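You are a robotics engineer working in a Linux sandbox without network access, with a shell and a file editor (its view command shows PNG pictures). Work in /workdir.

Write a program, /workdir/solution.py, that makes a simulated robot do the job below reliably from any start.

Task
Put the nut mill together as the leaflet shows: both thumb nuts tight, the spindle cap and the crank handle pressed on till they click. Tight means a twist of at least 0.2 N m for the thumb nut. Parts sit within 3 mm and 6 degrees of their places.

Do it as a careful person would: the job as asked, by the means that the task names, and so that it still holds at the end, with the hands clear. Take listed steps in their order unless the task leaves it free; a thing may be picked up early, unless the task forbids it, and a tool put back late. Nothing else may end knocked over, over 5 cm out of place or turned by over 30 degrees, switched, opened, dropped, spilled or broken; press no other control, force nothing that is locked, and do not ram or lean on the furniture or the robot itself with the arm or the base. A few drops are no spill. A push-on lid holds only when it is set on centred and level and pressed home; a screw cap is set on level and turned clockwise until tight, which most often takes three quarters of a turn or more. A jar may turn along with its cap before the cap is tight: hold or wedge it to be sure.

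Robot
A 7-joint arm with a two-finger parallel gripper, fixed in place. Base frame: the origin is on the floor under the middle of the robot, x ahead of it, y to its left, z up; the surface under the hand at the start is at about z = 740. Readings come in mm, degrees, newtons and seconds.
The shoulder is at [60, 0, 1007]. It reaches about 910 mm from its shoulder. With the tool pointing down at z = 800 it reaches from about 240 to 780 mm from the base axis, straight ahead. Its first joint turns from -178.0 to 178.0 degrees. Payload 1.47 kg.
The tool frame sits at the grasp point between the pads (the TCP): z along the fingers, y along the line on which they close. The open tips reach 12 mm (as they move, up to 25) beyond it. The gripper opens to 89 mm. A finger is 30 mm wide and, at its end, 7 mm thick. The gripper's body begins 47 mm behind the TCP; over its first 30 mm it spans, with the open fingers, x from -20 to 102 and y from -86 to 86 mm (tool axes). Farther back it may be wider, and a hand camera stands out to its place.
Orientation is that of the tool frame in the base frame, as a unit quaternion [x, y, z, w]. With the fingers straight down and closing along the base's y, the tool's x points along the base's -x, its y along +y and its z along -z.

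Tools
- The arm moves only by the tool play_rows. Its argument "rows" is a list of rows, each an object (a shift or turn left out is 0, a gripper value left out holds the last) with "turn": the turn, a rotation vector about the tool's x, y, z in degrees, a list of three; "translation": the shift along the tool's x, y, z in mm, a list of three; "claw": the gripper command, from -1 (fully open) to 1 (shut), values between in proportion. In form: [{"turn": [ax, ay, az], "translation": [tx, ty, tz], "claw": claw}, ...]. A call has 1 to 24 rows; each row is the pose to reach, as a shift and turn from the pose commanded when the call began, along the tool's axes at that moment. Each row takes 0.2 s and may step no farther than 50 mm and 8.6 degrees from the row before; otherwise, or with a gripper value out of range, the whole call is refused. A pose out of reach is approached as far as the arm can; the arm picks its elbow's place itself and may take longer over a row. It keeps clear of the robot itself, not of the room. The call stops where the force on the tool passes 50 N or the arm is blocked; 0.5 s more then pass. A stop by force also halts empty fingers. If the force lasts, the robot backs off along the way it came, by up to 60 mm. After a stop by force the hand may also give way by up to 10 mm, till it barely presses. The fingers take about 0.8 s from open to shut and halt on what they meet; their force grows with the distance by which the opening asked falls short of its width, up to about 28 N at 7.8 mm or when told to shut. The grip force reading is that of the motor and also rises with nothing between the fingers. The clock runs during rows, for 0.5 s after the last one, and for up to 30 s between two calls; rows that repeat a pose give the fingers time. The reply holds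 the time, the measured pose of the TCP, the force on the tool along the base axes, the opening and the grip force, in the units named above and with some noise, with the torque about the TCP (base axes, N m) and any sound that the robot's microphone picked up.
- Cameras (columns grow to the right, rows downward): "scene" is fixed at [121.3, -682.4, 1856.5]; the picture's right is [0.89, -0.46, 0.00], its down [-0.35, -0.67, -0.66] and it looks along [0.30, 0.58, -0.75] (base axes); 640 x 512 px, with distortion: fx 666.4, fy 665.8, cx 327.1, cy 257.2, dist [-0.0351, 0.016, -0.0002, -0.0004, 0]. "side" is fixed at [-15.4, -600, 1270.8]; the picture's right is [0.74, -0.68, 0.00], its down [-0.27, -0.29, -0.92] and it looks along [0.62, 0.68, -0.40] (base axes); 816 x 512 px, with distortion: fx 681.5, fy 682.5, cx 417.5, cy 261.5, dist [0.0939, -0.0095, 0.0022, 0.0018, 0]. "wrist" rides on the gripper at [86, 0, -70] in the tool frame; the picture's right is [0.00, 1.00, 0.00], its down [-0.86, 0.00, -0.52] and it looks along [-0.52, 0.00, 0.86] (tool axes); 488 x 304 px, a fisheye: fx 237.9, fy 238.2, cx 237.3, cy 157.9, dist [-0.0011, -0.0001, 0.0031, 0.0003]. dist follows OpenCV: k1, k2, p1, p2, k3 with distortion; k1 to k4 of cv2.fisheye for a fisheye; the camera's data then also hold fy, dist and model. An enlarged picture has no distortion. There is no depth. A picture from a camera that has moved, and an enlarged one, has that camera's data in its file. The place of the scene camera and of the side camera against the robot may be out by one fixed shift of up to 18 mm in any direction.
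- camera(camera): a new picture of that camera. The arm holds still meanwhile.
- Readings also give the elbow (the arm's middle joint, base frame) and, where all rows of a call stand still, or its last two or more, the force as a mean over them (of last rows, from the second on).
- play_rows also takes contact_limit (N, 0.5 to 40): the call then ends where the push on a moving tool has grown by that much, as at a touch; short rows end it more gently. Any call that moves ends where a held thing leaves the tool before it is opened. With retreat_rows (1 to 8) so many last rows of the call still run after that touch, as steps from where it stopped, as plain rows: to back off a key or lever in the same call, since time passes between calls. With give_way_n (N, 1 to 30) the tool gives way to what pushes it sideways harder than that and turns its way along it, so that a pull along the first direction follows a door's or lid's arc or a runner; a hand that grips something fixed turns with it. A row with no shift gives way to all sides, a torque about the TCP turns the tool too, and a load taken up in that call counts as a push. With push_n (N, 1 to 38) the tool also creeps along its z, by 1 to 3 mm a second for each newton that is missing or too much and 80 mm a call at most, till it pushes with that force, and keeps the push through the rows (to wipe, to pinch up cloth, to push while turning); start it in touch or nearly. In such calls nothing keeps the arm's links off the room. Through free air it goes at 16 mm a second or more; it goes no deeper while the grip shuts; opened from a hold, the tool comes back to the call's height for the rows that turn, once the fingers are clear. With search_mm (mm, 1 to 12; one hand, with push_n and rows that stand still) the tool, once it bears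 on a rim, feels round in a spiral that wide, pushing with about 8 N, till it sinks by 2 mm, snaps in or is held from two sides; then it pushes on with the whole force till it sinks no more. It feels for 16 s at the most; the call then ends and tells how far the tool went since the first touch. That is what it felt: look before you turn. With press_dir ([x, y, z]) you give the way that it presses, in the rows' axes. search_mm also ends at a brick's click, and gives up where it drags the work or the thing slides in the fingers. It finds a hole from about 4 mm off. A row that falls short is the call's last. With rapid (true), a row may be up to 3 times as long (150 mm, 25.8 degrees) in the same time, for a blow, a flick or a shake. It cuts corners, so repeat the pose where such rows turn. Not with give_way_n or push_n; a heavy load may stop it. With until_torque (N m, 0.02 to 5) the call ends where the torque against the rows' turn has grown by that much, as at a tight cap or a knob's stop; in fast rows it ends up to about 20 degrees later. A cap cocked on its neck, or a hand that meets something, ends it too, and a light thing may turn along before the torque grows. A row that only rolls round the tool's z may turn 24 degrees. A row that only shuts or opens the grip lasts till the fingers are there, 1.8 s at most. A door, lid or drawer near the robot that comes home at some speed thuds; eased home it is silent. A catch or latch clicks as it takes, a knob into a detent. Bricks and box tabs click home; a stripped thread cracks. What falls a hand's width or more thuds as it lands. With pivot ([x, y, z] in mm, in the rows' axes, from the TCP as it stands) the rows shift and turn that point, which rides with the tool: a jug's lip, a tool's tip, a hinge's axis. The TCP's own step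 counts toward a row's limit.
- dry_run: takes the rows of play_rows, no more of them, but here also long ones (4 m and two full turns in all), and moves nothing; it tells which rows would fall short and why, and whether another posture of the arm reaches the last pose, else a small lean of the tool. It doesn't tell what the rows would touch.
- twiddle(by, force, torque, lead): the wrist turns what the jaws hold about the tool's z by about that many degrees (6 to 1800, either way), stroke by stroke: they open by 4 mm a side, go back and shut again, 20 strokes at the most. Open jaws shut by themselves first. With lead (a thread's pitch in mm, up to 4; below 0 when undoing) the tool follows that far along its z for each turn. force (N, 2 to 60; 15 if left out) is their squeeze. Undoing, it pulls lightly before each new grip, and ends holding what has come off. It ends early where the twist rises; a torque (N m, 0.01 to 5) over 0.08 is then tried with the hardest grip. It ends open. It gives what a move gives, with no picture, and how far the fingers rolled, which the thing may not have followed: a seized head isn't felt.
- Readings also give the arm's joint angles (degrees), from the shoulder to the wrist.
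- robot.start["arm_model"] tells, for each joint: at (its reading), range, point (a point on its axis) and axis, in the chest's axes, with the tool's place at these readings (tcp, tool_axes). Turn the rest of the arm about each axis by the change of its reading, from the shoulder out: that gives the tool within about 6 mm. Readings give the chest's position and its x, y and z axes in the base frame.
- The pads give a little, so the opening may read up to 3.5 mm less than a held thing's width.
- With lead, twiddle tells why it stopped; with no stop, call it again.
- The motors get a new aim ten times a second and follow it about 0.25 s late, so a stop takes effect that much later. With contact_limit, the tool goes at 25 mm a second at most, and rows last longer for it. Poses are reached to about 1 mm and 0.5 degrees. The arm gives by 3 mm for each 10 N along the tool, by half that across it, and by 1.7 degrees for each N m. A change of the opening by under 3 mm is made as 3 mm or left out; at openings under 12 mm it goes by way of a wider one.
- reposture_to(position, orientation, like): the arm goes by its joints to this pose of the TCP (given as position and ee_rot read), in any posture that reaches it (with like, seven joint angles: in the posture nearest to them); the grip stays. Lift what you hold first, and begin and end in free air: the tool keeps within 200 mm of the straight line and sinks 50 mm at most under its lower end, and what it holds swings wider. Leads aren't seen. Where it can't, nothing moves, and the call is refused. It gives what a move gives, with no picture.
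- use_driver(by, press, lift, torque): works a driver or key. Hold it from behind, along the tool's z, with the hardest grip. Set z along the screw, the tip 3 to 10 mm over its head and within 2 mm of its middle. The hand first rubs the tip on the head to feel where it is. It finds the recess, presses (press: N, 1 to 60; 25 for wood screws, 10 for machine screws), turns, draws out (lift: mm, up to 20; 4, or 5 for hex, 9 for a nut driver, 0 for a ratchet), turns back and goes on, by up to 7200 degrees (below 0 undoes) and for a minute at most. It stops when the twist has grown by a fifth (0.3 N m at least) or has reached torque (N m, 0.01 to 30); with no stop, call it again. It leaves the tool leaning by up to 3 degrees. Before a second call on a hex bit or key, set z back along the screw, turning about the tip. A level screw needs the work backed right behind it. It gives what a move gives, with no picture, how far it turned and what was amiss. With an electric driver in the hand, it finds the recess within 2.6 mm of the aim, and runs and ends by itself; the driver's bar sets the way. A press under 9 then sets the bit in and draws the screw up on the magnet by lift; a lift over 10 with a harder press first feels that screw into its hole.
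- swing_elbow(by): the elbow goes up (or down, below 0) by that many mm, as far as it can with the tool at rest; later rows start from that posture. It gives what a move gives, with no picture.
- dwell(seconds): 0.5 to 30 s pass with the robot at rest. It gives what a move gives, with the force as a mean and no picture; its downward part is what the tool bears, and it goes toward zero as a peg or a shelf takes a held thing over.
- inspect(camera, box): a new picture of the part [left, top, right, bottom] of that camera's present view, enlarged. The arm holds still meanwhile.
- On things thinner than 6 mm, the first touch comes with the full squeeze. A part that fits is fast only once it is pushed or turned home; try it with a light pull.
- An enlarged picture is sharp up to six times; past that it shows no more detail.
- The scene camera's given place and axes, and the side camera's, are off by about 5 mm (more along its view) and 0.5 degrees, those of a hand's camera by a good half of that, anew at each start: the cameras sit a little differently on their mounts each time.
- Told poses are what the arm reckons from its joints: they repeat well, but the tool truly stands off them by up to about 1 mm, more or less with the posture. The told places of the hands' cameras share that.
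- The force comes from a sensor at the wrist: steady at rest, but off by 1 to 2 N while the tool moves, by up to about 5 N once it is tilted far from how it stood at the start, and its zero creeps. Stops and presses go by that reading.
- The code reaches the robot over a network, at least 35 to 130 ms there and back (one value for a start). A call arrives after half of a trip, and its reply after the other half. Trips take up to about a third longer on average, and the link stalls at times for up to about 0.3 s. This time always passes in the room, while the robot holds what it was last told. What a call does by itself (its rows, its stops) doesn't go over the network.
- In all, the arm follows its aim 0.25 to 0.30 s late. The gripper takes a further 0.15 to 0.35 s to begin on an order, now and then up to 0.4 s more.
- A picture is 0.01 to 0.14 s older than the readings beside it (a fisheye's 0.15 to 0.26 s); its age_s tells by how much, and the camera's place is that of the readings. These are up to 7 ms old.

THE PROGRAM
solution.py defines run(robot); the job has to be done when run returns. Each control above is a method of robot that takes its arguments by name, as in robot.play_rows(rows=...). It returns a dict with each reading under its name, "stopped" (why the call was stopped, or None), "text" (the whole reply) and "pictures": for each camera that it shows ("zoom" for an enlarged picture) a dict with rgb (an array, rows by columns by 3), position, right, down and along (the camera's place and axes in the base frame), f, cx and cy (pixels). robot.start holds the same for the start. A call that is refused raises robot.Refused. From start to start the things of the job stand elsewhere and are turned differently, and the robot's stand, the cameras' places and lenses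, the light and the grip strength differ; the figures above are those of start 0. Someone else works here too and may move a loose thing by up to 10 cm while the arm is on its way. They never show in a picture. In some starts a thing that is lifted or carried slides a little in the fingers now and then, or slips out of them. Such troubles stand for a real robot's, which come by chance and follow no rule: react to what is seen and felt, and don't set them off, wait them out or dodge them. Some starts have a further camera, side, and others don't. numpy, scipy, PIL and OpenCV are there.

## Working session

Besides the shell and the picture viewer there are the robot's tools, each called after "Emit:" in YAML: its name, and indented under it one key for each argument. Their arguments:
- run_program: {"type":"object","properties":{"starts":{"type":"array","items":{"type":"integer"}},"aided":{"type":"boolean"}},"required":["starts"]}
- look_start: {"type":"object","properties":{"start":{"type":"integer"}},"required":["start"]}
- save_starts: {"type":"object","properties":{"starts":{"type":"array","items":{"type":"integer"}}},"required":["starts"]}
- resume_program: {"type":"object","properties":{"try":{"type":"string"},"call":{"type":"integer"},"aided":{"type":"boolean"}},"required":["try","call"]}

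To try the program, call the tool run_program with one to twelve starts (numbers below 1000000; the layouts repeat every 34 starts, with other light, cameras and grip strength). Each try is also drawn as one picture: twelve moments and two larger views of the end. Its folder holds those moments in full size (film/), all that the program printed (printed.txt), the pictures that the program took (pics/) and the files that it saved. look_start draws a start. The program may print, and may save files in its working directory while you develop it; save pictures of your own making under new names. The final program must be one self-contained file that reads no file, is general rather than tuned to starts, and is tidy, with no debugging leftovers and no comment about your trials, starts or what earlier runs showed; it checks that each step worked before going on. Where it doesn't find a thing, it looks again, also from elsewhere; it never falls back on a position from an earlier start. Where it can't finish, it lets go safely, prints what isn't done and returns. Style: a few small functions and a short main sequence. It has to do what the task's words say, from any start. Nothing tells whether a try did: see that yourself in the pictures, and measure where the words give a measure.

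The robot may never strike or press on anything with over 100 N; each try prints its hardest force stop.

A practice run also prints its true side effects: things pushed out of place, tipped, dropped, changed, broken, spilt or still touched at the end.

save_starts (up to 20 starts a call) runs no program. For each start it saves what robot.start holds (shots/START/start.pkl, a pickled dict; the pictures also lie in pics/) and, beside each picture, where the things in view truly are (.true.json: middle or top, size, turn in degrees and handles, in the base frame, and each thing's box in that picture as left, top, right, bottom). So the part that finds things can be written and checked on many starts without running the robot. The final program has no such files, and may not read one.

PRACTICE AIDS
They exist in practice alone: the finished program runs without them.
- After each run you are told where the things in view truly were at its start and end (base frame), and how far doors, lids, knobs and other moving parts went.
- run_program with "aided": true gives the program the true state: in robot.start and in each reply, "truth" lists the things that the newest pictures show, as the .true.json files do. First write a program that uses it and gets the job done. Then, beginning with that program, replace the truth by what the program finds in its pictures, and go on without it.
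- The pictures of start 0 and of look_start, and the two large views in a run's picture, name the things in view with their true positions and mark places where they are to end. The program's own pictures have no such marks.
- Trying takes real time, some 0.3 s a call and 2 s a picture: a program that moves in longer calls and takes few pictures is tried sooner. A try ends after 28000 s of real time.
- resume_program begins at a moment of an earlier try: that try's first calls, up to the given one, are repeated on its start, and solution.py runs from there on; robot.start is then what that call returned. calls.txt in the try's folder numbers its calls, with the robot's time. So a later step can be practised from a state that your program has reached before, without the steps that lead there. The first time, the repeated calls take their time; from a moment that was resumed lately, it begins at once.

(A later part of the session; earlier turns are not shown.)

```bash
cd /workdir && cat src/c_fit.py src/e_find.py
```

```text
# ---------------------------------------------------------------- measuring in pictures

class Thing:
    def __init__(self, kind, pose, shape=None):
        self.kind, self.pose, self.shape = kind, pose, shape or SHAPES[kind]

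    @property
    def place(self):
        return self.pose[:3, 3]

    @property
    def skin(self):
        return apply(self.pose, self.shape.skin)

    @property
    def middle(self):
        return (self.skin.min(0) + self.skin.max(0)) / 2

    @property
    def lying(self):
        return tilt_of(self.pose) > 45

    @property
    def oriented(self):
        """Whether it matters how the thing is turned on the table."""
        return abs(self.pose[2, 2]) < 0.7 or self.kind in SYMMETRY

    @property
    def level(self):
        """A level frame at the thing's middle, relative to the thing."""
        return inv(self.pose) @ flat(*self.middle)


def camera_pose(picture):
    pose = np.eye(4)
    axes = np.array([picture["right"], picture["down"], picture["along"]]).T
    pose[:3, :3] = Rotation.from_matrix(axes).as_matrix()
    pose[:3, 3] = picture["position"]
    return pose


def edge_field(image, blur):
    """Edge direction as a doubled angle, of length near 1 on any clear edge."""
    gx, gy = (cv2.Sobel(image, -1, *order, scale=1 / 8) for order in ((1, 0), (0, 1)))
    xx, yy, xy = (cv2.transform(product, np.ones((1, 3))) for product in (gx * gx, gy * gy, gx * gy))
    field = np.dstack([xx - yy, 2 * xy]) / (xx + yy + 0.035 ** 2)[..., None]
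    return cv2.GaussianBlur(field, (0, 0), blur)


def sample(image, pixels):
    grid = pixels.reshape(len(pixels), -1, 2).astype(np.float32)
    values = cv2.remap(image, grid, None, cv2.INTER_LINEAR, borderMode=cv2.BORDER_REPLICATE)
    return values.reshape(*pixels.shape[:-1], -1)


class View:
    """An enlarged wrist picture. mount is the camera's pose on the tool, shared by all views."""

    def __init__(self, picture, tool, mount, opening):
        self.tool, self.mount, self.fingers = tool, mount, gripper_shape(round(opening), False)
        self.focal, self.centre = picture["f"], np.array([picture["cx"], picture["cy"]])
        self.image = cv2.GaussianBlur(np.log(picture["rgb"].astype(np.float32) + 20), (0, 0), 0.75)

    @property
    def camera(self):
        return self.tool @ self.mount

    def pixels(self, points):
        local = cv2.transform(np.reshape(points, (-1, 1, 3)), inv(self.camera)[:3]).reshape(np.shape(points))
        scale = self.focal / local[..., 2].clip(1)
        return np.stack([local[..., 0] * scale + self.centre[0], local[..., 1] * scale + self.centre[1]], -1)

    def scale(self, point):
        """Pixels per mm at that point."""
        return self.focal / max(apply(inv(self.camera), point)[2], 1)

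    def inside(self, pixels):
        u, v = pixels[..., 0], pixels[..., 1]
        return (u > 3) & (v > 3) & (u < self.image.shape[1] - 4) & (v < self.image.shape[0] - 4)

    def sees(self, points, others=()):
        seen = self.inside(self.pixels(points))
        for shape, pose in [(self.fingers, self.tool)] + [(t.shape, t.pose) for t in others]:
            back = inv(pose)
            seen[seen] = ~shape.hides(apply(back, points[seen]), apply(back, self.camera[:3, 3]), 1.0)
        return seen

    def edges(self, thing, others=()):
        """The thing's visible edge points and tangents, in its own frame."""
        eye = apply(inv(thing.pose), self.camera[:3, 3])
        rows = thing.shape.outline(eye)
        tags = np.array(thing.shape.tags + thing.shape.cone_tags + [None], object)[:-1]  # dev
        keep = ~thing.shape.hides(rows[:, :3], eye, -0.25)
        if thing.lying and thing.kind in ("spindle", "hopper", "handle", "cap"):  # from the side, only flanks and ends show
            keep &= (abs(rows[:, 5]) > 0.3) | (rows[:, 2] < 7.5) | (rows[:, 2] > thing.shape.top - 2)
        keep &= self.sees(apply(thing.pose, rows[:, :3]), [t for t in others if t is not thing])
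        self.tags = tags[keep]  # dev
        return rows[keep]

    def normals(self, pose, rows):
        pixels = self.pixels(apply(pose, rows[:, :3]))
        along = self.pixels(apply(pose, rows[:, :3] + 0.1 * rows[:, 3:])) - pixels
        return pixels, along[:, ::-1] * (1, -1) / (norm(along)[:, None] + 1e-9)

    def gaps(self, pixels, normals, reach):
        """Signed distance along each normal to the best picture edge within reach, and its weight."""
        steps = np.arange(-np.ceil(reach) - 1.5, np.ceil(reach) + 2, 0.5)
        line = pixels[:, None] + steps[:, None] * normals[:, None]
        along = (normals[:, ::-1] * (1, -1))[:, None]
        profile = sum(sample(self.image, line + k * along) for k in (-1.5, 0, 1.5)) / 3
        slope = norm(profile[:, 2:] - profile[:, :-2])
        left, mid, right = slope[:, :-2], slope[:, 1:-1], slope[:, 2:]
        offsets = steps[2:-2] + 0.25 * (left - right) / np.minimum(left + right - 2 * mid, -1e-9)
        worth = (mid >= left) * (mid > right) * mid ** 2 / (mid ** 2 + 0.03 ** 2)
        pick = np.arange(len(pixels)), (worth * mid ** 0.3 * np.exp(-(steps[2:-2] / reach) ** 2)).argmax(1)
        return offsets[pick] * (worth[pick] > 0), worth[pick]


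def twist_rows(points, directions):
    """How a shift and turn (degrees) of the points moves them along the directions."""
    return np.c_[directions, np.radians(np.cross(points, directions))]


ON_TABLE = (30, 30, 1e-3, 1e-4, 1e-4, 30)


def refine(things, views, others=(), slack=ON_TABLE, reaches=(2, 1.2, 0.8, 0.5, 0.4), calibrate=False, pivot=np.eye(4)):
    """Fits the things' poses, and if asked the camera mount, to the picture edges.

    slack is how far each shift and turn of the pivot is expected to be off. Returns the share of edge points met."""
    spread = np.r_[(5, 5, 5, 1, 1, 1) if calibrate else [1e-5] * 6, np.tile(slack, len(things))]
    total = np.zeros(len(spread))
    for reach in reaches:
        matrix, vector, met, seen = np.diag(spread ** -2.0), -total * spread ** -2.0, 0, 0
        for view, (k, thing) in itertools.product(views, enumerate(things)):
            rows = view.edges(thing, others)
            if len(rows) < 8:
                continue
            pixels, normals = view.normals(thing.pose, rows)
            width = max(reach * view.scale(thing.place), 1.5)
            gaps, worth = view.gaps(pixels, normals, width)
            into = inv(view.camera) @ thing.pose
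            local = apply(into, rows[:, :3])
            pull = np.c_[normals, -(normals * local[:, :2]).sum(1) / local[:, 2]] * view.focal / local[:, 2:]
            slopes = np.zeros((len(rows), len(spread)))
            slopes[:, :6] = -twist_rows(local, pull)
            slopes[:, 6 * k + 6:6 * k + 12] = twist_rows(apply(inv(pivot), rows[:, :3]), pull @ (into @ pivot)[:3, :3])
            weight = worth / (1 + (2 * gaps / width) ** 2) / width ** 2
            matrix += slopes.T @ (slopes * weight[:, None])
            vector += slopes.T @ (gaps * weight)
            met, seen = met + (worth * (abs(gaps) < width)).sum(), seen + len(rows)
        step = np.linalg.solve(matrix, vector)
        total += step
        views[0].mount[:] = views[0].mount @ frame(step[:3], step[3:6])
        for thing, change in zip(things, step[6:].reshape(-1, 6)):
            thing.pose = thing.pose @ pivot @ frame(change[:3], change[3:]) @ inv(pivot)
    return met / max(seen, 30)


def snap(thing, views, shifts, others=(), blur=1.0, pivot=np.eye(4)):
    """Moves the thing by the best of the shifts of the pivot; returns how well its edges then agree."""
    score, count, shifts = np.zeros(len(shifts)), 0, pivot @ shifts @ inv(pivot)
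    for view in views:
        rows = view.edges(thing, others)
        rows = rows[::len(rows) // 250 + 1]
        if len(rows) < 8:
            continue
        poses = thing.pose @ shifts
        pixels = view.pixels(rows[:, :3] @ poses[:, :3, :3].transpose(0, 2, 1) + poses[:, None, :3, 3])
        (left, top), (right, bottom) = (np.maximum(p, 0).astype(int) for p in (pixels.min((0, 1)) - 12, pixels.max((0, 1)) + 12))
        shrink = np.clip(1.2 / (blur * view.scale(thing.place)), 0.1, 1)
        small = cv2.resize(view.image[top:bottom, left:right], None, fx=shrink, fy=shrink, interpolation=cv2.INTER_AREA)
        found = sample(edge_field(cv2.GaussianBlur(small, (0, 0), 0.75 - shrink / 2), 0.8), (pixels - (left, top) + 0.5) * shrink - 0.5)
        nx, ny = view.normals(thing.pose, rows)[1].T
        score += found[..., 0] @ (nx * nx - ny * ny) + found[..., 1] @ (2 * nx * ny)
        count += len(rows)
    if count:
        thing.pose = thing.pose @ shifts[score.argmax()]
    return score.max() / max(count, 30 * len(views), 30)


def shift_grid(reach, step, yaws=(0,)):
    line = np.arange(-reach, reach + step / 2, step)
    shifts = np.repeat([flat(yaw=yaw) for yaw in yaws], len(line) ** 2, 0)
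    shifts[:, :2, 3] = np.tile(list(itertools.product(line, line)), (len(yaws), 1))
    return shifts


# ---------------------------------------------------------------- finding the parts

CELL = 2.0
CELLS = np.stack(np.meshgrid(np.arange(180, 980, CELL), np.arange(-700, 700, CELL)), -1)
# Brightness, redness and blueness against the table, as logarithms; the most telling shapes come first.
COLOURS = {
    "base": (-0.5, -0.22, -0.1), "cup": (-0.41, 0.19, -0.24), "deck": (-0.32, -0.22, -0.1),
    "hopper": (-1.0, 0.44, -0.28), "bridge": (-0.4, -0.23, -0.12), "red ring": (-0.7, 0.8, -0.04),
    "nut": (-0.25, 0.23, -0.8), "collar": (-0.3, -0.35, 0.37), "burr ring": (-0.22, 0, 0),
    "spindle": (-0.24, 0.02, 0), "sleeve": (-0.83, 0, 0), "auger": (0.13, 0.02, -0.03), "crank": (-0.57, 0, 0.04),
    "handle": (-0.48, 0.22, -0.15), "cap": (-0.72, 0, 0),
}


def plane(height, cells=CELLS):
    return np.dstack([cells, np.full(cells.shape[:2], TABLE + height)])


def at_cells(chart, points):
    return sample(chart, (np.atleast_2d(points)[:, :2] - CELLS[0, 0]) / CELL)[:, 0]


def peaks(chart, count, apart):
    """The cells with the highest values."""
    for _ in range(count):
        peak = np.unravel_index(chart.argmax(), chart.shape)
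        yield peak
        chart = np.where(norm(CELLS - CELLS[peak]) < apart, -np.inf, chart)


def level_edges(views, height):
    """Picture edges gathered on a level plane. Only edges that really lie in the plane add up on it."""
    points, total, count = plane(height), np.zeros(CELLS.shape, np.float32), np.zeros(CELLS.shape[:2], np.float32)
    for view in views:
        rows, columns = np.nonzero(view.inside(view.pixels(points[::8, ::8])))
        if len(rows):
            part = tuple(slice(max(8 * k.min() - 8, 0), 8 * k.max() + 8) for k in (rows, columns))
            pixels = view.pixels(cv2.resize(points[part], None, fx=2, fy=2))
            field = edge_field(sample(view.image, pixels), 0.9) * view.inside(pixels)[..., None]
            total[part] += cv2.resize(field, None, fx=0.5, fy=0.5, interpolation=cv2.INTER_AREA)
            count[part] += view.inside(pixels[::2, ::2])
    field = np.pad(total / np.maximum(count, 1)[..., None], ((128, 128), (128, 128), (0, 0)))
    return field.transpose(2, 0, 1).copy()


def unexplained(views, known):
    """For each cell, how strongly all pictures of it show edges that belong to no known thing."""
    cells = CELLS[::2, ::2]
    least = np.full(cells.shape[:2], np.inf, np.float32)
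    for view in views:
        seen = cv2.erode(view.sees(plane(2, cells), known).astype(np.uint8), np.ones((5, 5))) > 0
        strength = cv2.GaussianBlur(norm(edge_field(view.image, 1.2)), (0, 0), 4)
        least[seen] = np.minimum(least, sample(strength, view.pixels(plane(10, cells)))[..., 0])[seen]
    return cv2.resize(np.where(np.isfinite(least), least, 0), None, fx=2, fy=2)


class Survey:
    """Pictures of the table from above, and the parts that they may show."""

    def __init__(self, views):
        self.views = views
        self.edges = functools.lru_cache(14)(functools.partial(level_edges, views))

    def match(self, rows):
        height, width = CELLS.shape[:2]
        score = np.zeros((height, width), np.float32)
        for x, y, z, tx, ty, _ in rows:
            i, j = round(y / CELL) + 128, round(x / CELL) + 128
            field = self.edges(2 * round(z / 2))[:, i:i + height, j:j + width]
            score += cv2.addWeighted(field[0], ty * ty - tx * tx, field[1], -2 * tx * ty, 0)
        return score / len(rows)

    def standing(self, kind, shape=None, yaws=None, barred=False):
        """Yields the upright poses at which the shape's level edges are met best."""
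        shape = shape or SHAPES["spindle in stand" if kind == "spindle" else kind]
        lift = -shape.skin[:, 2].min() * (kind == "spindle")
        rows = shape.outline(1e4 * UP)
        rows = rows[~shape.hides(rows[:, :3], 1e4 * UP, -0.25)] + (0, 0, lift, 0, 0, 0)
        rows = rows[(abs(rows[:, 5]) < 0.3) & ((rows[:, 2] > 3) | (kind == "cap"))]
        rows = rows[::len(rows) // 90 + 1]
        best, turn = np.full(CELLS.shape[:2], -1.0), np.zeros(CELLS.shape[:2])
        for yaw in np.arange(0, SYMMETRY.get(kind, 1), 4) if yaws is None else yaws:
            score = self.match(apply(flat(yaw=yaw), rows.reshape(-1, 2, 3)).reshape(-1, 6))
            turn[score > best], best = yaw, np.maximum(best, score)
        for peak in peaks(np.where(barred, -1, best), 4 if kind in SYMMETRY else 16, 14):
            yield Thing(kind, flat(*CELLS[peak], TABLE + lift, turn[peak]), shape)

    def lying(self, kind, known, barred):
        """Yields the poses on its side or its head in which the part best fits what is new on the table."""
        size = norm(SHAPES[kind].skin).max()
        shifts = shift_grid(10 + 2 * round(size / 7), 2, (-7, 0, 7))
        novelty = cv2.GaussianBlur(np.where(barred, 0, unexplained(self.views, known)), (0, 0), 4)
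        for peak, rest in itertools.product(peaks(novelty, 7, 20 + size / 5), LYING[kind]):
            things = [Thing(kind, flat(yaw=yaw) @ rest) for yaw in range(0, 360 if tilt_of(rest) < 135 else 1, 20)]
            things = [Thing(kind, flat(*CELLS[peak] - thing.middle[:2]) @ thing.pose) for thing in things]
            views, near = self.showing(things[0])[:3], [t for t in known if norm(t.place[:2] - CELLS[peak]) < 200]
            yield from sorted(things, key=lambda thing: -snap(thing, views, shifts, near, 1.5, thing.level))[:4]

    def showing(self, thing):
        return [view for view in self.views if view.inside(view.pixels(np.r_[thing.middle[:2], TABLE + 15]))]

    def choose(self, candidates, known, blur=1.0):
        """The candidate that the pictures bear out best and that is clear of the known things, or None."""
        best, most = None, 0.24 + 0.12 * blur
        scores = []  # dev
        for thing in candidates:
            views = self.showing(thing)
            if views and not any(overlaps(thing, other) for other in known):
                yaws = [0] if not thing.oriented else range(-6, 7, 2) if thing.lying else range(-2, 3)
                score = snap(thing, views, shift_grid(4 * blur, blur, np.multiply(yaws, blur)), known, blur, thing.level)
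                score -= colour_gap(thing, views)
                scores.append((score, colour_gap(thing, views), thing))  # dev
                if score > most:
                    best, most = thing, score
        log("find", best and best.kind, *["| %.2f %.2f %s %s" % (s, g, t.middle[:2].round(), round(bearing(t.pose[:3, 2])) if t.lying else "up") for s, g, t in sorted(scores, key=lambda x: -x[0])[:4]])  # dev
        if best and best.kind == "cup":
            turn_to_knob(best, self.showing(best))
        if best and best.kind == "cap" and abs(best.pose[2, 2]) > 0.7:
            turn_to_bore(best, self.showing(best))
        return best

    def leaflet(self):
        """Its ruled lines give its plane; sliding it along them gives its ends."""
        leaflet = next(self.standing("leaflet", yaws=np.arange(-160, -40, 1.5), barred=norm(CELLS) < 550))
        snap(leaflet, self.views, shift_grid(4, 1, (-1, -0.5, 0, 0.5, 1)))
        for _ in range(2):
            score = snap(leaflet, self.views, np.array([flat(x) for x in range(-250, 251)]))
        log("leaflet", float(score), leaflet.place, yaw_of(leaflet.pose))  # dev
        return [leaflet] if score > 0.3 else []


def colour_gap(thing, views):
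    """By how much the colour of the thing's lower part is wrong for its kind."""
    skin = thing.skin[thing.skin[:, 2] < TABLE + 65]
    middle, tints = (skin.min(0) + skin.max(0)) / 2, []
    around = middle + (skin - middle) * (1 + 24 / norm(skin - middle)[:, None])
    around[:, 2] = TABLE
    for view in views:
        own, table = (np.median(sample(view.image, view.pixels(p)), 0) for p in (middle + 0.8 * (skin - middle), around))
        red, green, blue = own - table
        tints.append((green, red - green, blue - green))
    known = np.array(COLOURS[thing.kind])
    gap = np.median(tints, 0) - known
    shade = max(0, abs(gap[0]) - (0.6 if thing.lying else 0.25))
    return shade / 2 + max(0, norm(gap[1:]) - 0.06 - 0.25 * norm(known[1:]))


def overlaps(thing, other):
    def core_in(a, b):
        core = 0.6 * a.shape.skin + 0.4 * a.shape.skin.mean(0)
        return b.shape.distance(apply(inv(b.pose) @ a.pose, core)).min() < 0

    return norm(thing.place - other.place) < 300 and (core_in(thing, other) or core_in(other, thing))


def turn_to_knob(cup, views):
    """A cup looks the same from both ends but for its knob."""
    poses = [cup.pose, cup.pose @ flat(yaw=180)]
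    knobs = [Thing("knob", pose @ frame((0, -46, 24), (90, 0, 0))) for pose in poses]
    body = Thing("cup", cup.pose, Shape().box((-40, 40), (-45, 45), (0, 48)))
    scores = [snap(knob, views, shift_grid(1, 1), [body]) for knob in knobs]
    log("knob", np.array(scores))  # dev
    cup.pose = poses[np.argmax(scores)]


def turn_to_bore(cap, views):
    """A cap on its head has the outline of an upright one, but a dark middle."""
    ring = np.array([apply(flat(yaw=yaw), (1, 0, 0)) for yaw in range(0, 360, 30)])
    inner, outer = (np.median([sample(v.image, v.pixels(cap.middle + 8 * UP + r * ring)) for v in views]) for r in (2.5, 8))
    if (outer - inner > 0.5) != cap.lying:
        cap.pose = cap.pose @ frame(cap.shape.top * UP, (180, 0, 0))


def calibrate(base, around, survey):
    """Fits the camera mount and the base. In views from all around, the mount's error averages out."""
    sightings = [Thing("base", base.pose) for _ in around]
    for sighting, view in zip(sightings, around):
        snap(sighting, [view], shift_grid(24, 1.5, (-3, 0, 3)), blur=2)
    base.pose = flat(*np.mean([s.place for s in sightings], 0), yaw_of(base.pose))
    around[0].mount[:3, 3] += np.mean([(base.place - s.place) @ v.tool[:3, :3] for s, v in zip(sightings, around)], 0)
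    snap(base, around, shift_grid(2, 1, np.arange(-4, 4.1)))
    return refine([base], around + survey.showing(base), reaches=(3, 3, 2, 2, 1.2, 1.2, 0.8, 0.5, 0.5), calibrate=True)
```

```bash
cd /workdir && cat src/f_plan.py; cat dev/common.py dev/m_full.py dev/m_lay.py
```

```text
# ---------------------------------------------------------------- choosing grips

# A hold: the part's width there, how far up the part the finger tips end, its place on it, the step between headings.
Hold = collections.namedtuple("Hold", "width low x y turn", defaults=(0, 0, 15))
HOLDS = {
    "cup": [Hold(4, 36.5, 0, -44, 180), Hold(4, 30, 0, 44, 180)], "deck": [Hold(54, 8)], "burr ring": [Hold(44, 17)],
    "spindle": [Hold(10, 104)], "auger": [Hold(20, 17)], "sleeve": [Hold(19, 52)], "hopper": [Hold(76, 40)],
    "bridge": [Hold(28, 1.5, 0, 0, 180)], "nut": [Hold(27, 2)], "collar": [Hold(24, 2)],
    "red ring": [Hold(36, 1.5)], "crank": [Hold(21, 2, turn=180), Hold(13, 1.5, 32, 0, 180), Hold(21, 8)],
    "cap": [Hold(22, 2)], "handle": [Hold(27, 12)],
}
DRAG_HOLDS = {"bridge": [Hold(28, 1.5, x, 0, 180) for x in (-48, 48, -56, 56)]}
Grip = collections.namedtuple("Grip", "cost width tool goal")
LEANS = (0, 8, 15, 22, 30, 38)
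SHOULDER = np.array([60.0, 0.0, 1007.0])


def top_grips(holds, leans=LEANS, base=np.eye(4)):
    """Yields a handicap, a width and tool poses on the part. A leaning finger holds it near its lower corner."""
    for (rank, hold), lean in itertools.product(enumerate(holds), leans):
        inset = min(9, 25 * np.sin(np.radians(lean)))
        place = hold.x, hold.y, hold.low + (15 - inset) * np.sin(np.radians(lean))
        yield 3 * rank ** 0.5 + lean / 4, hold.width, [
            base @ hand_pose(place, heading, lean) @ frame((inset, 0, -tip_reach(hold.width)))
            for heading in range(0, 360, hold.turn)]


def across(width, *heights):
    return [(width, frame((0, 0, z))) for z in heights]


def endwise(length, x=0):
    return [(length, frame((x, 0, length / 2), (90, 0, 0)))]


# Where a fallen part can be pinched: its width there, and a frame whose y is the line on which the fingers close.
PINCHES = {
    "burr ring": across(44, 15) + endwise(28), "spindle": across(10, 62, 80, 104), "auger": across(20, 17) + endwise(32),
    "sleeve": across(19, 45, 62, 25) + endwise(74), "hopper": across(76, 44) + across(52, 9),
    "nut": across(27, 8) + endwise(14), "collar": across(24, 7) + endwise(12), "red ring": across(36, 6) + endwise(11),
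    "crank": endwise(6.5, 32) + [(8, frame((PIN, 0, 21), (0, 0, 90)))] + endwise(15.5),
    "cap": across(22, 7.5) + endwise(18), "handle": across(27, 20) + endwise(43),
}


def side_grips(part, rest):
    """Like top_grips, for a fallen part that is to be put into the rest pose. It may be let go a little above that."""
    poses = part.pose, rest
    for (rank, (width, pinch)), pitch, flip in itertools.product(enumerate(PINCHES[part.kind]), range(5, 360, 10), (0, 180)):
        turned, options = pinch @ frame(turn=(0, pitch, 0)) @ flat(yaw=flip), []
        if all(tilt_of(pose @ turned) > 121 and abs((pose @ turned)[2, 1]) < 0.1 for pose in poses):
            for depth, aside in itertools.product((10, 7, 4.5, 2.5), np.linspace(-10, 10, 9)):
                tool = turned @ frame((aside, 0, depth - tip_reach(width)))
                now, then = (apply(pose @ tool, [(x, 0, tip_reach(width)) for x in (-15, 15)])[:, 2].min() - TABLE for pose in poses)
                if now > 1.2 and then > -8:
                    options.append((rank - depth / 3 + aside ** 2 / 40 + max(0, 1 - then) / 3 + 3.4, tool))
        for handicap, tool in sorted(options, key=lambda option: option[0]):
            if straddles(part.shape, tool, width, poses):
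                yield handicap + (180 - tilt_of(part.pose @ tool)) / 20, width, [tool]
                break


def straddles(shape, tool, width, poses):
    """Whether the open fingers can come down over the shape in those poses, and shut without meeting it elsewhere."""
    local = apply(inv(tool), shape.skin)
    passing = np.concatenate([local - rise * (pose @ tool)[2, :3] for pose in poses for rise in (0, 12, 25, 45)])
    return gripper_shape(width + 2).distance(local).min() > 0 and gripper_shape(open_for(width)).distance(passing).min() > 2


def open_for(width):
    return int(np.clip(width + 12, 20, 89))


def wrist_of(tool):
    flange = tool[:3, 3] - 247 * tool[:3, 2]
    outward = np.r_[flange[:2] - SHOULDER[:2], 0]
    outward -= tool[:3, 2] * (outward @ tool[:3, 2])
    return flange - 76 * outward / norm(outward)


def stretch(tool):
    """By how many mm the pose lies beyond the arm's easy reach."""
    return norm(wrist_of(tool) - SHOULDER) - 640


def forearm(tool):
    wrist = wrist_of(tool)
    elbow = (wrist + SHOULDER) / 2 + UP * np.sqrt(max(322 ** 2 - norm(wrist - SHOULDER) ** 2 / 4, 0))
    return np.linspace(wrist, elbow, 8)


def raised(tool, rise):
    """The pose lifted, and drawn in where the arm does not reach so high."""
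    lifted = above(tool, rise)
    while stretch(lifted) > 0:
        lifted = frame(apply(flat(yaw=bearing(tool[:3, 3])), (-2, 0, 0))) @ lifted
    return lifted


class Room:
    """The known things; for each cell how far it is outside the work area and whether it is cluttered; and the tool
    poses at which a grip has failed."""

    def __init__(self, things, outside, clutter, failed=()):
        self.things, self.outside, self.clutter, self.failed = things, outside, clutter, failed
        self.skin = np.concatenate([thing.skin for thing in things])

    def clearance(self, tool, opening):
        """The least room between the arm and the obstacles on its way down to the pose."""
        hand, near = gripper_shape(opening), self.skin[norm(self.skin[:, :2] - tool[:2, 3]) < 260]
        room = min(30, norm(self.skin[:, None] - forearm(tool)).min() - 55)
        for pose in (raised(tool, rise) for rise in (0, 12, 25, 45, 70, 100, 140)):
            local = apply(inv(pose), near)
            room = hand.distance(local[(abs(local - (25, 0, 0)) < (115, 125, 260)).all(1) & (local[:, 2] < 55)]).min(initial=room)
            for sheet in (thing for thing in self.things if thing.kind == "leaflet"):
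                room = min(room, sheet.shape.distance(apply(inv(sheet.pose) @ pose, hand.skin)).min() - 4)
            if room < 1:
                break
        return room

    def cost(self, tool, opening):
        """How awkward it is to bring the tool there; infinite where it cannot go."""
        roll, lean = polar(tool)[3:]
        body = gripper_shape(opening).skin
        body = apply(tool, body[body[:, 2] < -45])
        cluttered = abs(lean) > 32 and at_cells(self.clutter, body)[body[:, 2] < TABLE + 70].any()
        if (stretch(tool) > 0 or norm(wrist_of(tool)[:2]) < 185 or abs(roll) > 162 - abs(lean) / 4 or tilt_of(tool) < 119
                or body[:, 2].min() < TABLE + 8 or cluttered):
            return np.inf
        room = self.clearance(tool, opening)
        strain = abs(roll) / 180 + max(0, stretch(tool) + 15) / 10 + max(0, -lean) / 20
        repeats = sum(norm((tool - old)[:3, 3]) < 15 and norm(turn_of(inv(old) @ tool)) < 25 for old in self.failed)
        return np.inf if room < 1 else strain + 20 / room + 8 * repeats

    def free(self):
        """For every other cell, how far it is from the nearest thing or the edge of the work area."""
        free = 18 - self.outside[::2, ::2]
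        for thing, height in itertools.product(self.things, (3, 45)):
            points = plane(height, CELLS[::2, ::2]).reshape(-1, 3)
            free = np.minimum(free, thing.shape.distance(apply(inv(thing.pose), points)).reshape(free.shape))
        return free.astype(np.float32)

    def places(self, kind, rest):
        """Free poses for a part in the rest pose: the roomiest for each way it may be turned, then the next best."""
        cells, rounds = CELLS[::2, ::2], [[] for _ in range(8)]
        for yaw in range(0, 360, 30):
            part = Thing(kind, flat(yaw=yaw) @ rest)
            outline = ((part.skin - part.middle)[:, :2] / (2 * CELL) + 20).round().astype(np.int32)
            free = cv2.erode(self.free, cv2.fillConvexPoly(np.zeros((41, 41), np.uint8), cv2.convexHull(outline), 1))
            worth = np.minimum(free, 40) + free / 50 - 0.2 * np.maximum(abs(norm(cells) - 550) - 120, 0)
            for places in rounds:
                spot = np.unravel_index(np.where(free > 6, worth, -np.inf).argmax(), free.shape)
                if free[spot] > 6:
                    places.append(flat(*cells[spot] - part.middle[:2]) @ part.pose)
                free[norm(cells - cells[spot]) < 60] = 0
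        return rounds


def plan_grip(part, goals, room, grips=None):
    """The best grip that suits both where the part is and one of the goal poses, or None."""
    best = Grip(40, None, None, None)
    for handicap, width, tools in grips or (side_grips(part, flat(z=TABLE)) if part.lying else top_grips(HOLDS[part.kind])):
        if handicap + 1 > best.cost:
            continue
        costs = [handicap + room.cost(part.pose @ tool, open_for(width)) for tool in tools]
        for k in np.argsort(costs)[:None if part.oriented else 1]:
            for goal in goals if costs[k] + 0.6 < best.cost else ():
                cost = costs[k] + room.cost(goal @ tools[k], open_for(width))
                if cost < best.cost:
                    best = Grip(cost, width, tools[k], goal)
    return best if best.width else None


def turns_of(kind, pose):
    """The poses in which an upright part sits the same."""
    return [pose @ flat(yaw=yaw) for yaw in range(0, 360, SYMMETRY.get(kind, 15))]


def plan_move(part, rest, room, good):
    """A grip that puts the part into the rest pose at a free place that is good, or None."""
    holds = []
    for handicap, width, tools in side_grips(part, rest) if part.lying else top_grips(HOLDS[part.kind]):
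        spins = [np.eye(4)] if part.oriented else turns_of(part.kind, np.eye(4))
        for tool in tools if part.oriented else tools[:1]:
            costs = [handicap + room.cost(part.pose @ spin @ tool, open_for(width)) for spin in spins]
            if min(costs) < 40:
                holds.append((min(costs), width, tool, spins[np.argmin(costs)]))
    holds = sorted(holds, key=lambda hold: hold[0])[:8]
    for places in room.places(part.kind, rest) if holds else ():
        grips = [min((Grip(cost + room.cost(place @ tool, open_for(width)), width, spin @ tool, place @ inv(spin))
                      for cost, width, tool, spin in holds), key=lambda grip: grip.cost) for place in places]
        for grip, place in sorted(zip(grips, places), key=lambda option: option[0].cost):
            if grip.cost < 40 and good(Thing(part.kind, place)):
                return grip
    return None


def plan_righting(part, seats, room):
    """The next grip on the part's way from its head to its side, its foot and its seat; or None."""
    if tilt_of(part.pose) > 135:
        return plan_move(part, on_side(part.shape.skin[:, 0].max()), room, bool)
    if part.kind == "spindle":
        return plan_grip(part, seats, room)
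    return plan_move(part, flat(z=TABLE), room, lambda moved: plan_grip(moved, seats, room, top_grips(HOLDS[part.kind], (0,))))


def plan_drag(part, seats, room):
    """A grip, too weak to lift the part, that slides it a short way to where it can be held well; or None."""
    for distance, heading in itertools.product((30, 45, 60, 80, 100) * (part.kind in DRAG_HOLDS), range(0, 360, 30)):
        shift = apply(flat(yaw=heading), (distance, 0, 0))
        moved = Thing(part.kind, frame(shift) @ part.pose)
        passing = [Thing(t.kind, frame(-k * shift) @ t.pose, t.shape) for t in room.things for k in np.linspace(0, 1, 6)]
        if (at_cells(room.outside, moved.skin).max() < 18
                and min(t.shape.distance(apply(inv(t.pose), part.skin)).min() for t in passing) > 4
                and plan_grip(moved, seats, room, top_grips(HOLDS[part.kind], LEANS[:2]))):
            if grip := plan_grip(part, [part.pose], Room(passing, room.outside, room.clutter), top_grips(DRAG_HOLDS[part.kind])):
                return grip._replace(goal=moved.pose)
    return None


import pickle, json, os
from PIL import Image
np.set_printoptions(precision=2, suppress=True, linewidth=200)
NAMES={'nut mill base':'base','meal cup':'cup','mill deck':'deck','burr ring':'burr ring','burr spindle':'spindle','feed auger':'auger','copper hopper':'hopper','spacer sleeve':'sleeve','mill bridge':'bridge','blue thrust collar':'collar','red setting ring':'red ring','mill crank':'crank','thumb nut':'nut','spindle cap':'cap','handle':'handle'}
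def from_truth(t):
    k=NAMES[t['name']]; off={'cup':(0,11,0),'crank':(-32.75,0,0)}.get(k,(0,0,0))
    return Thing(k,flat(t['centre'][0],t['centre'][1],t['foot_top_z'][0],t['yaw'])@frame(off))
CALLS=[0]
class Counted:
    def __init__(s,r): s.r=r; s.start=r.start; s.Refused=r.Refused
    def __getattr__(s,n):
        def f(**k):
            out=getattr(s.r,n)(**k); CALLS[0]+=1; return out
        return f
def shot(view,things,others,name):
    im=np.clip(np.exp(view.image)-20,0,255).astype(np.uint8).copy()
    for t in things:
        rows=view.edges(t,others)
        for u,v in view.pixels(apply(t.pose,rows[:,:3])) if len(rows) else (): im[int(round(v)),int(round(u))]=(255,0,255)
    Image.fromarray(im).save('o%03d_%s.png'%(CALLS[0],name.replace(' ','_')))
def extra(h): return [l for l in h.reply['text'].split('\n') if l.split(':')[0] not in('truth','stops so far','t','position','ee_rot','contact_force','mean force','torque','gripper_width','gripper_force','joint angles','elbow','chest position','chest axes') and not l.startswith('joints allow') and 'changed by as much as was asked' not in l]
def log(*a):
    with open('log.txt','a') as f: print('[%d]'%CALLS[0],*[('%.2f'%x if isinstance(x,float) else x) for x in a],file=f)
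    if a[0] in ('DONE','FAILED'): print(*a)
def versus(h,t,scene=False):
    tr=h.robot.camera(camera='scene').get('truth',[]) if scene and AIDED[0] else h.reply.get('truth',[])
    k=t.kind
    c=[x for x in tr if NAMES.get(x['name'])==k]
    if not c: return ''
    x=min(c,key=lambda x:norm(np.array(x['centre'])-t.place)); p=from_truth(x)
    if scene:
        b=[from_truth(y) for y in tr if y['name']=='nut mill base']
        return 'TRUE %s tilt %s yaw %s'%((inv(b[0].pose)@p.pose)[:3,3].round(1) if b else x['centre'],x['tilt'],wrap(x['yaw']-yaw_of(b[0].pose)).round() if b else '')
    return 'err %s t%s'%(((t.middle-x['centre']) if t.lying else (t.place-p.place)).round(1),x['tilt'])
AIDED=[False]
def save(bench,k):
    h=bench.hand
    pickle.dump((CALLS[0],k,{a:v for a,v in h.__dict__.items() if a not in('robot','reply')},[(t.kind,t.pose,t.shape.__dict__ if t.kind=='base' else None) for t in bench.things],None,{a:v for a,v in bench.__dict__.items() if a not in ('hand','things','mill','area','stand')}),open('state%02d.pkl'%k,'wb')); log('=== step',k,'t',h.reply['t'])
def restore(robot,f):
    CALLS[0],k,d,ts,pts,rest=pickle.load(open(f,'rb')); h=Hand.__new__(Hand); h.__dict__.update(d); h.robot=robot; h.reply=robot.start; h.load=None; old=h.pose; h.read(robot.start); h.aim=h.aim if norm(old-h.pose).max()<1 else h.pose
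    b=Bench.__new__(Bench); b.failed=[]; b.__dict__.update(rest); b.hand=h; b.things=[]
    for kind,p,sd in ts:
        t=Thing(kind,p)
        if sd:
            t.shape=base_shape(); b.mill=t; h.clicked=False
            for s in STEPS[:k]: t.shape.add(SHAPES[s.kind],s.seat)
        if kind=='spindle' and k<=3 and not any(x[0]=='stand' for x in ts): t.shape=SHAPES['spindle in stand']
        b.things.append(t)
    return b,k

MEAS=[]; FINDS=[]
def note(b,t,before,score,others):
    h=b.hand
    MEAS.append(dict(shot=len(SHOTS)-1,call=CALLS[0],kind=t.kind,before=before,after=t.pose.copy(),score=score,others=[(o.kind,o.pose.copy()) for o in others],load=h.load is t,pads=getattr(h,'pads',None),truth=h.reply.get('truth'),step=STEP[0],mount=h.mount.copy()))
STEP=[0]
RESUME=None
def run(robot):
    AIDED[0]='truth' in robot.start
    robot=Counted(robot)
    try:
        bench,first=restore(robot,RESUME) if RESUME else (Bench(Hand(robot)),0)
        for k in range(first,len(STEPS)):
            STEP[0]=k; save(bench,k); fit(bench,STEPS[k])
        log('DONE')
    except Mishap as m: log('FAILED',m)
    finally: pickle.dump((SHOTS,MEAS),open('meas.pkl','wb')); pickle.dump(FINDS,open('finds.pkl','wb'))
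RESUME=None
BASES={0: (516, 129), 1: (438, 68), 2: (596, 113), 3: (530, 110), 4: (530, 60), 5: (533, 9), 6: (593, 10), 7: (574, 91), 8: (564, -27), 9: (577, 153), 10: (527, 128), 11: (574, 161), 12: (564, 126), 13: (520, 136), 14: (598, 68), 15: (610, 61), 16: (527, -4)}
PLAN={1:['crank','cap^'],4:['cap^','hopper^'],6:['crank','hopper^'],9:['crank','cap^'],7:['nut','sleeve','crank'],10:['handle','hopper^']}
class Fallen(Thing):
    lying=True
def put(bench,part,rest,rng):
    room=bench.room(part)
    g=plan_move(Fallen(part.kind,part.pose),rest,room,lambda m:rng.random()<0.15) or plan_move(Fallen(part.kind,part.pose),rest,room,bool)
    if not g: return False
    take(bench,part,g); set_down(bench,g.goal); bench.hand.rise(CRUISE)
    log('LAY',part.kind,part.middle,tilt_of(part.pose),versus(bench.hand,part,True))
    bench.search(part); log('FOUND',part.kind,tilt_of(part.pose),part.middle,versus(bench.hand,part,True))
    return True
def heady(part):
    t=Thing(part.kind,on_side(0,-70 if part.kind=='hopper' else -78)); return above(t.pose,TABLE-t.skin[:,2].min())
def run(robot):
    AIDED[0]='truth' in robot.start
    robot=Counted(robot)
    try:
        bench,first=restore(robot,RESUME) if RESUME else (Bench(Hand(robot)),0)
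        rng=np.random.default_rng(int(bench.mill.place[0])); hand=bench.hand
        KINDS=PLAN[min(PLAN,key=lambda n:norm(bench.mill.place[:2]-BASES[n]))]
        for name in KINDS:
            kind=name.strip('^'); part=bench.part(kind)
            try:
                bench.relax_arm()
                rest=LYING[kind][rng.integers(2)] if kind=='crank' else on_side(part.shape.skin[:,0].max())
                if not put(bench,part,rest,rng): log('NOLAY',kind); continue
                bench.relax_arm()
                if '^' in name and not put(bench,part,heady(part),rng): log('NOHEAD',kind)
                step=next(s for s in STEPS if s.kind==kind)
                for _ in range(5):
                    bench.relax_arm()
                    if part.lying:
                        make_room(bench,part,turns_of(kind,bench.mill.pose@step.seat@flat(z=step.short)))
                        log('MOVED',kind,tilt_of(part.pose),part.middle,versus(hand,part,True))
                log('STOOD',kind,(inv(bench.mill.pose)@part.pose)[:3,3],versus(hand,part,True))
            except Mishap as m:
                log('MISHAP',m,versus(hand,part,True)); back_off(bench)
        log('DONE')
    except Mishap as m: log('FAILED',m,versus(hand,part,True))
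    finally: pickle.dump((SHOTS,MEAS),open('meas.pkl','wb')); pickle.dump(FINDS,open('finds.pkl','wb'))
```

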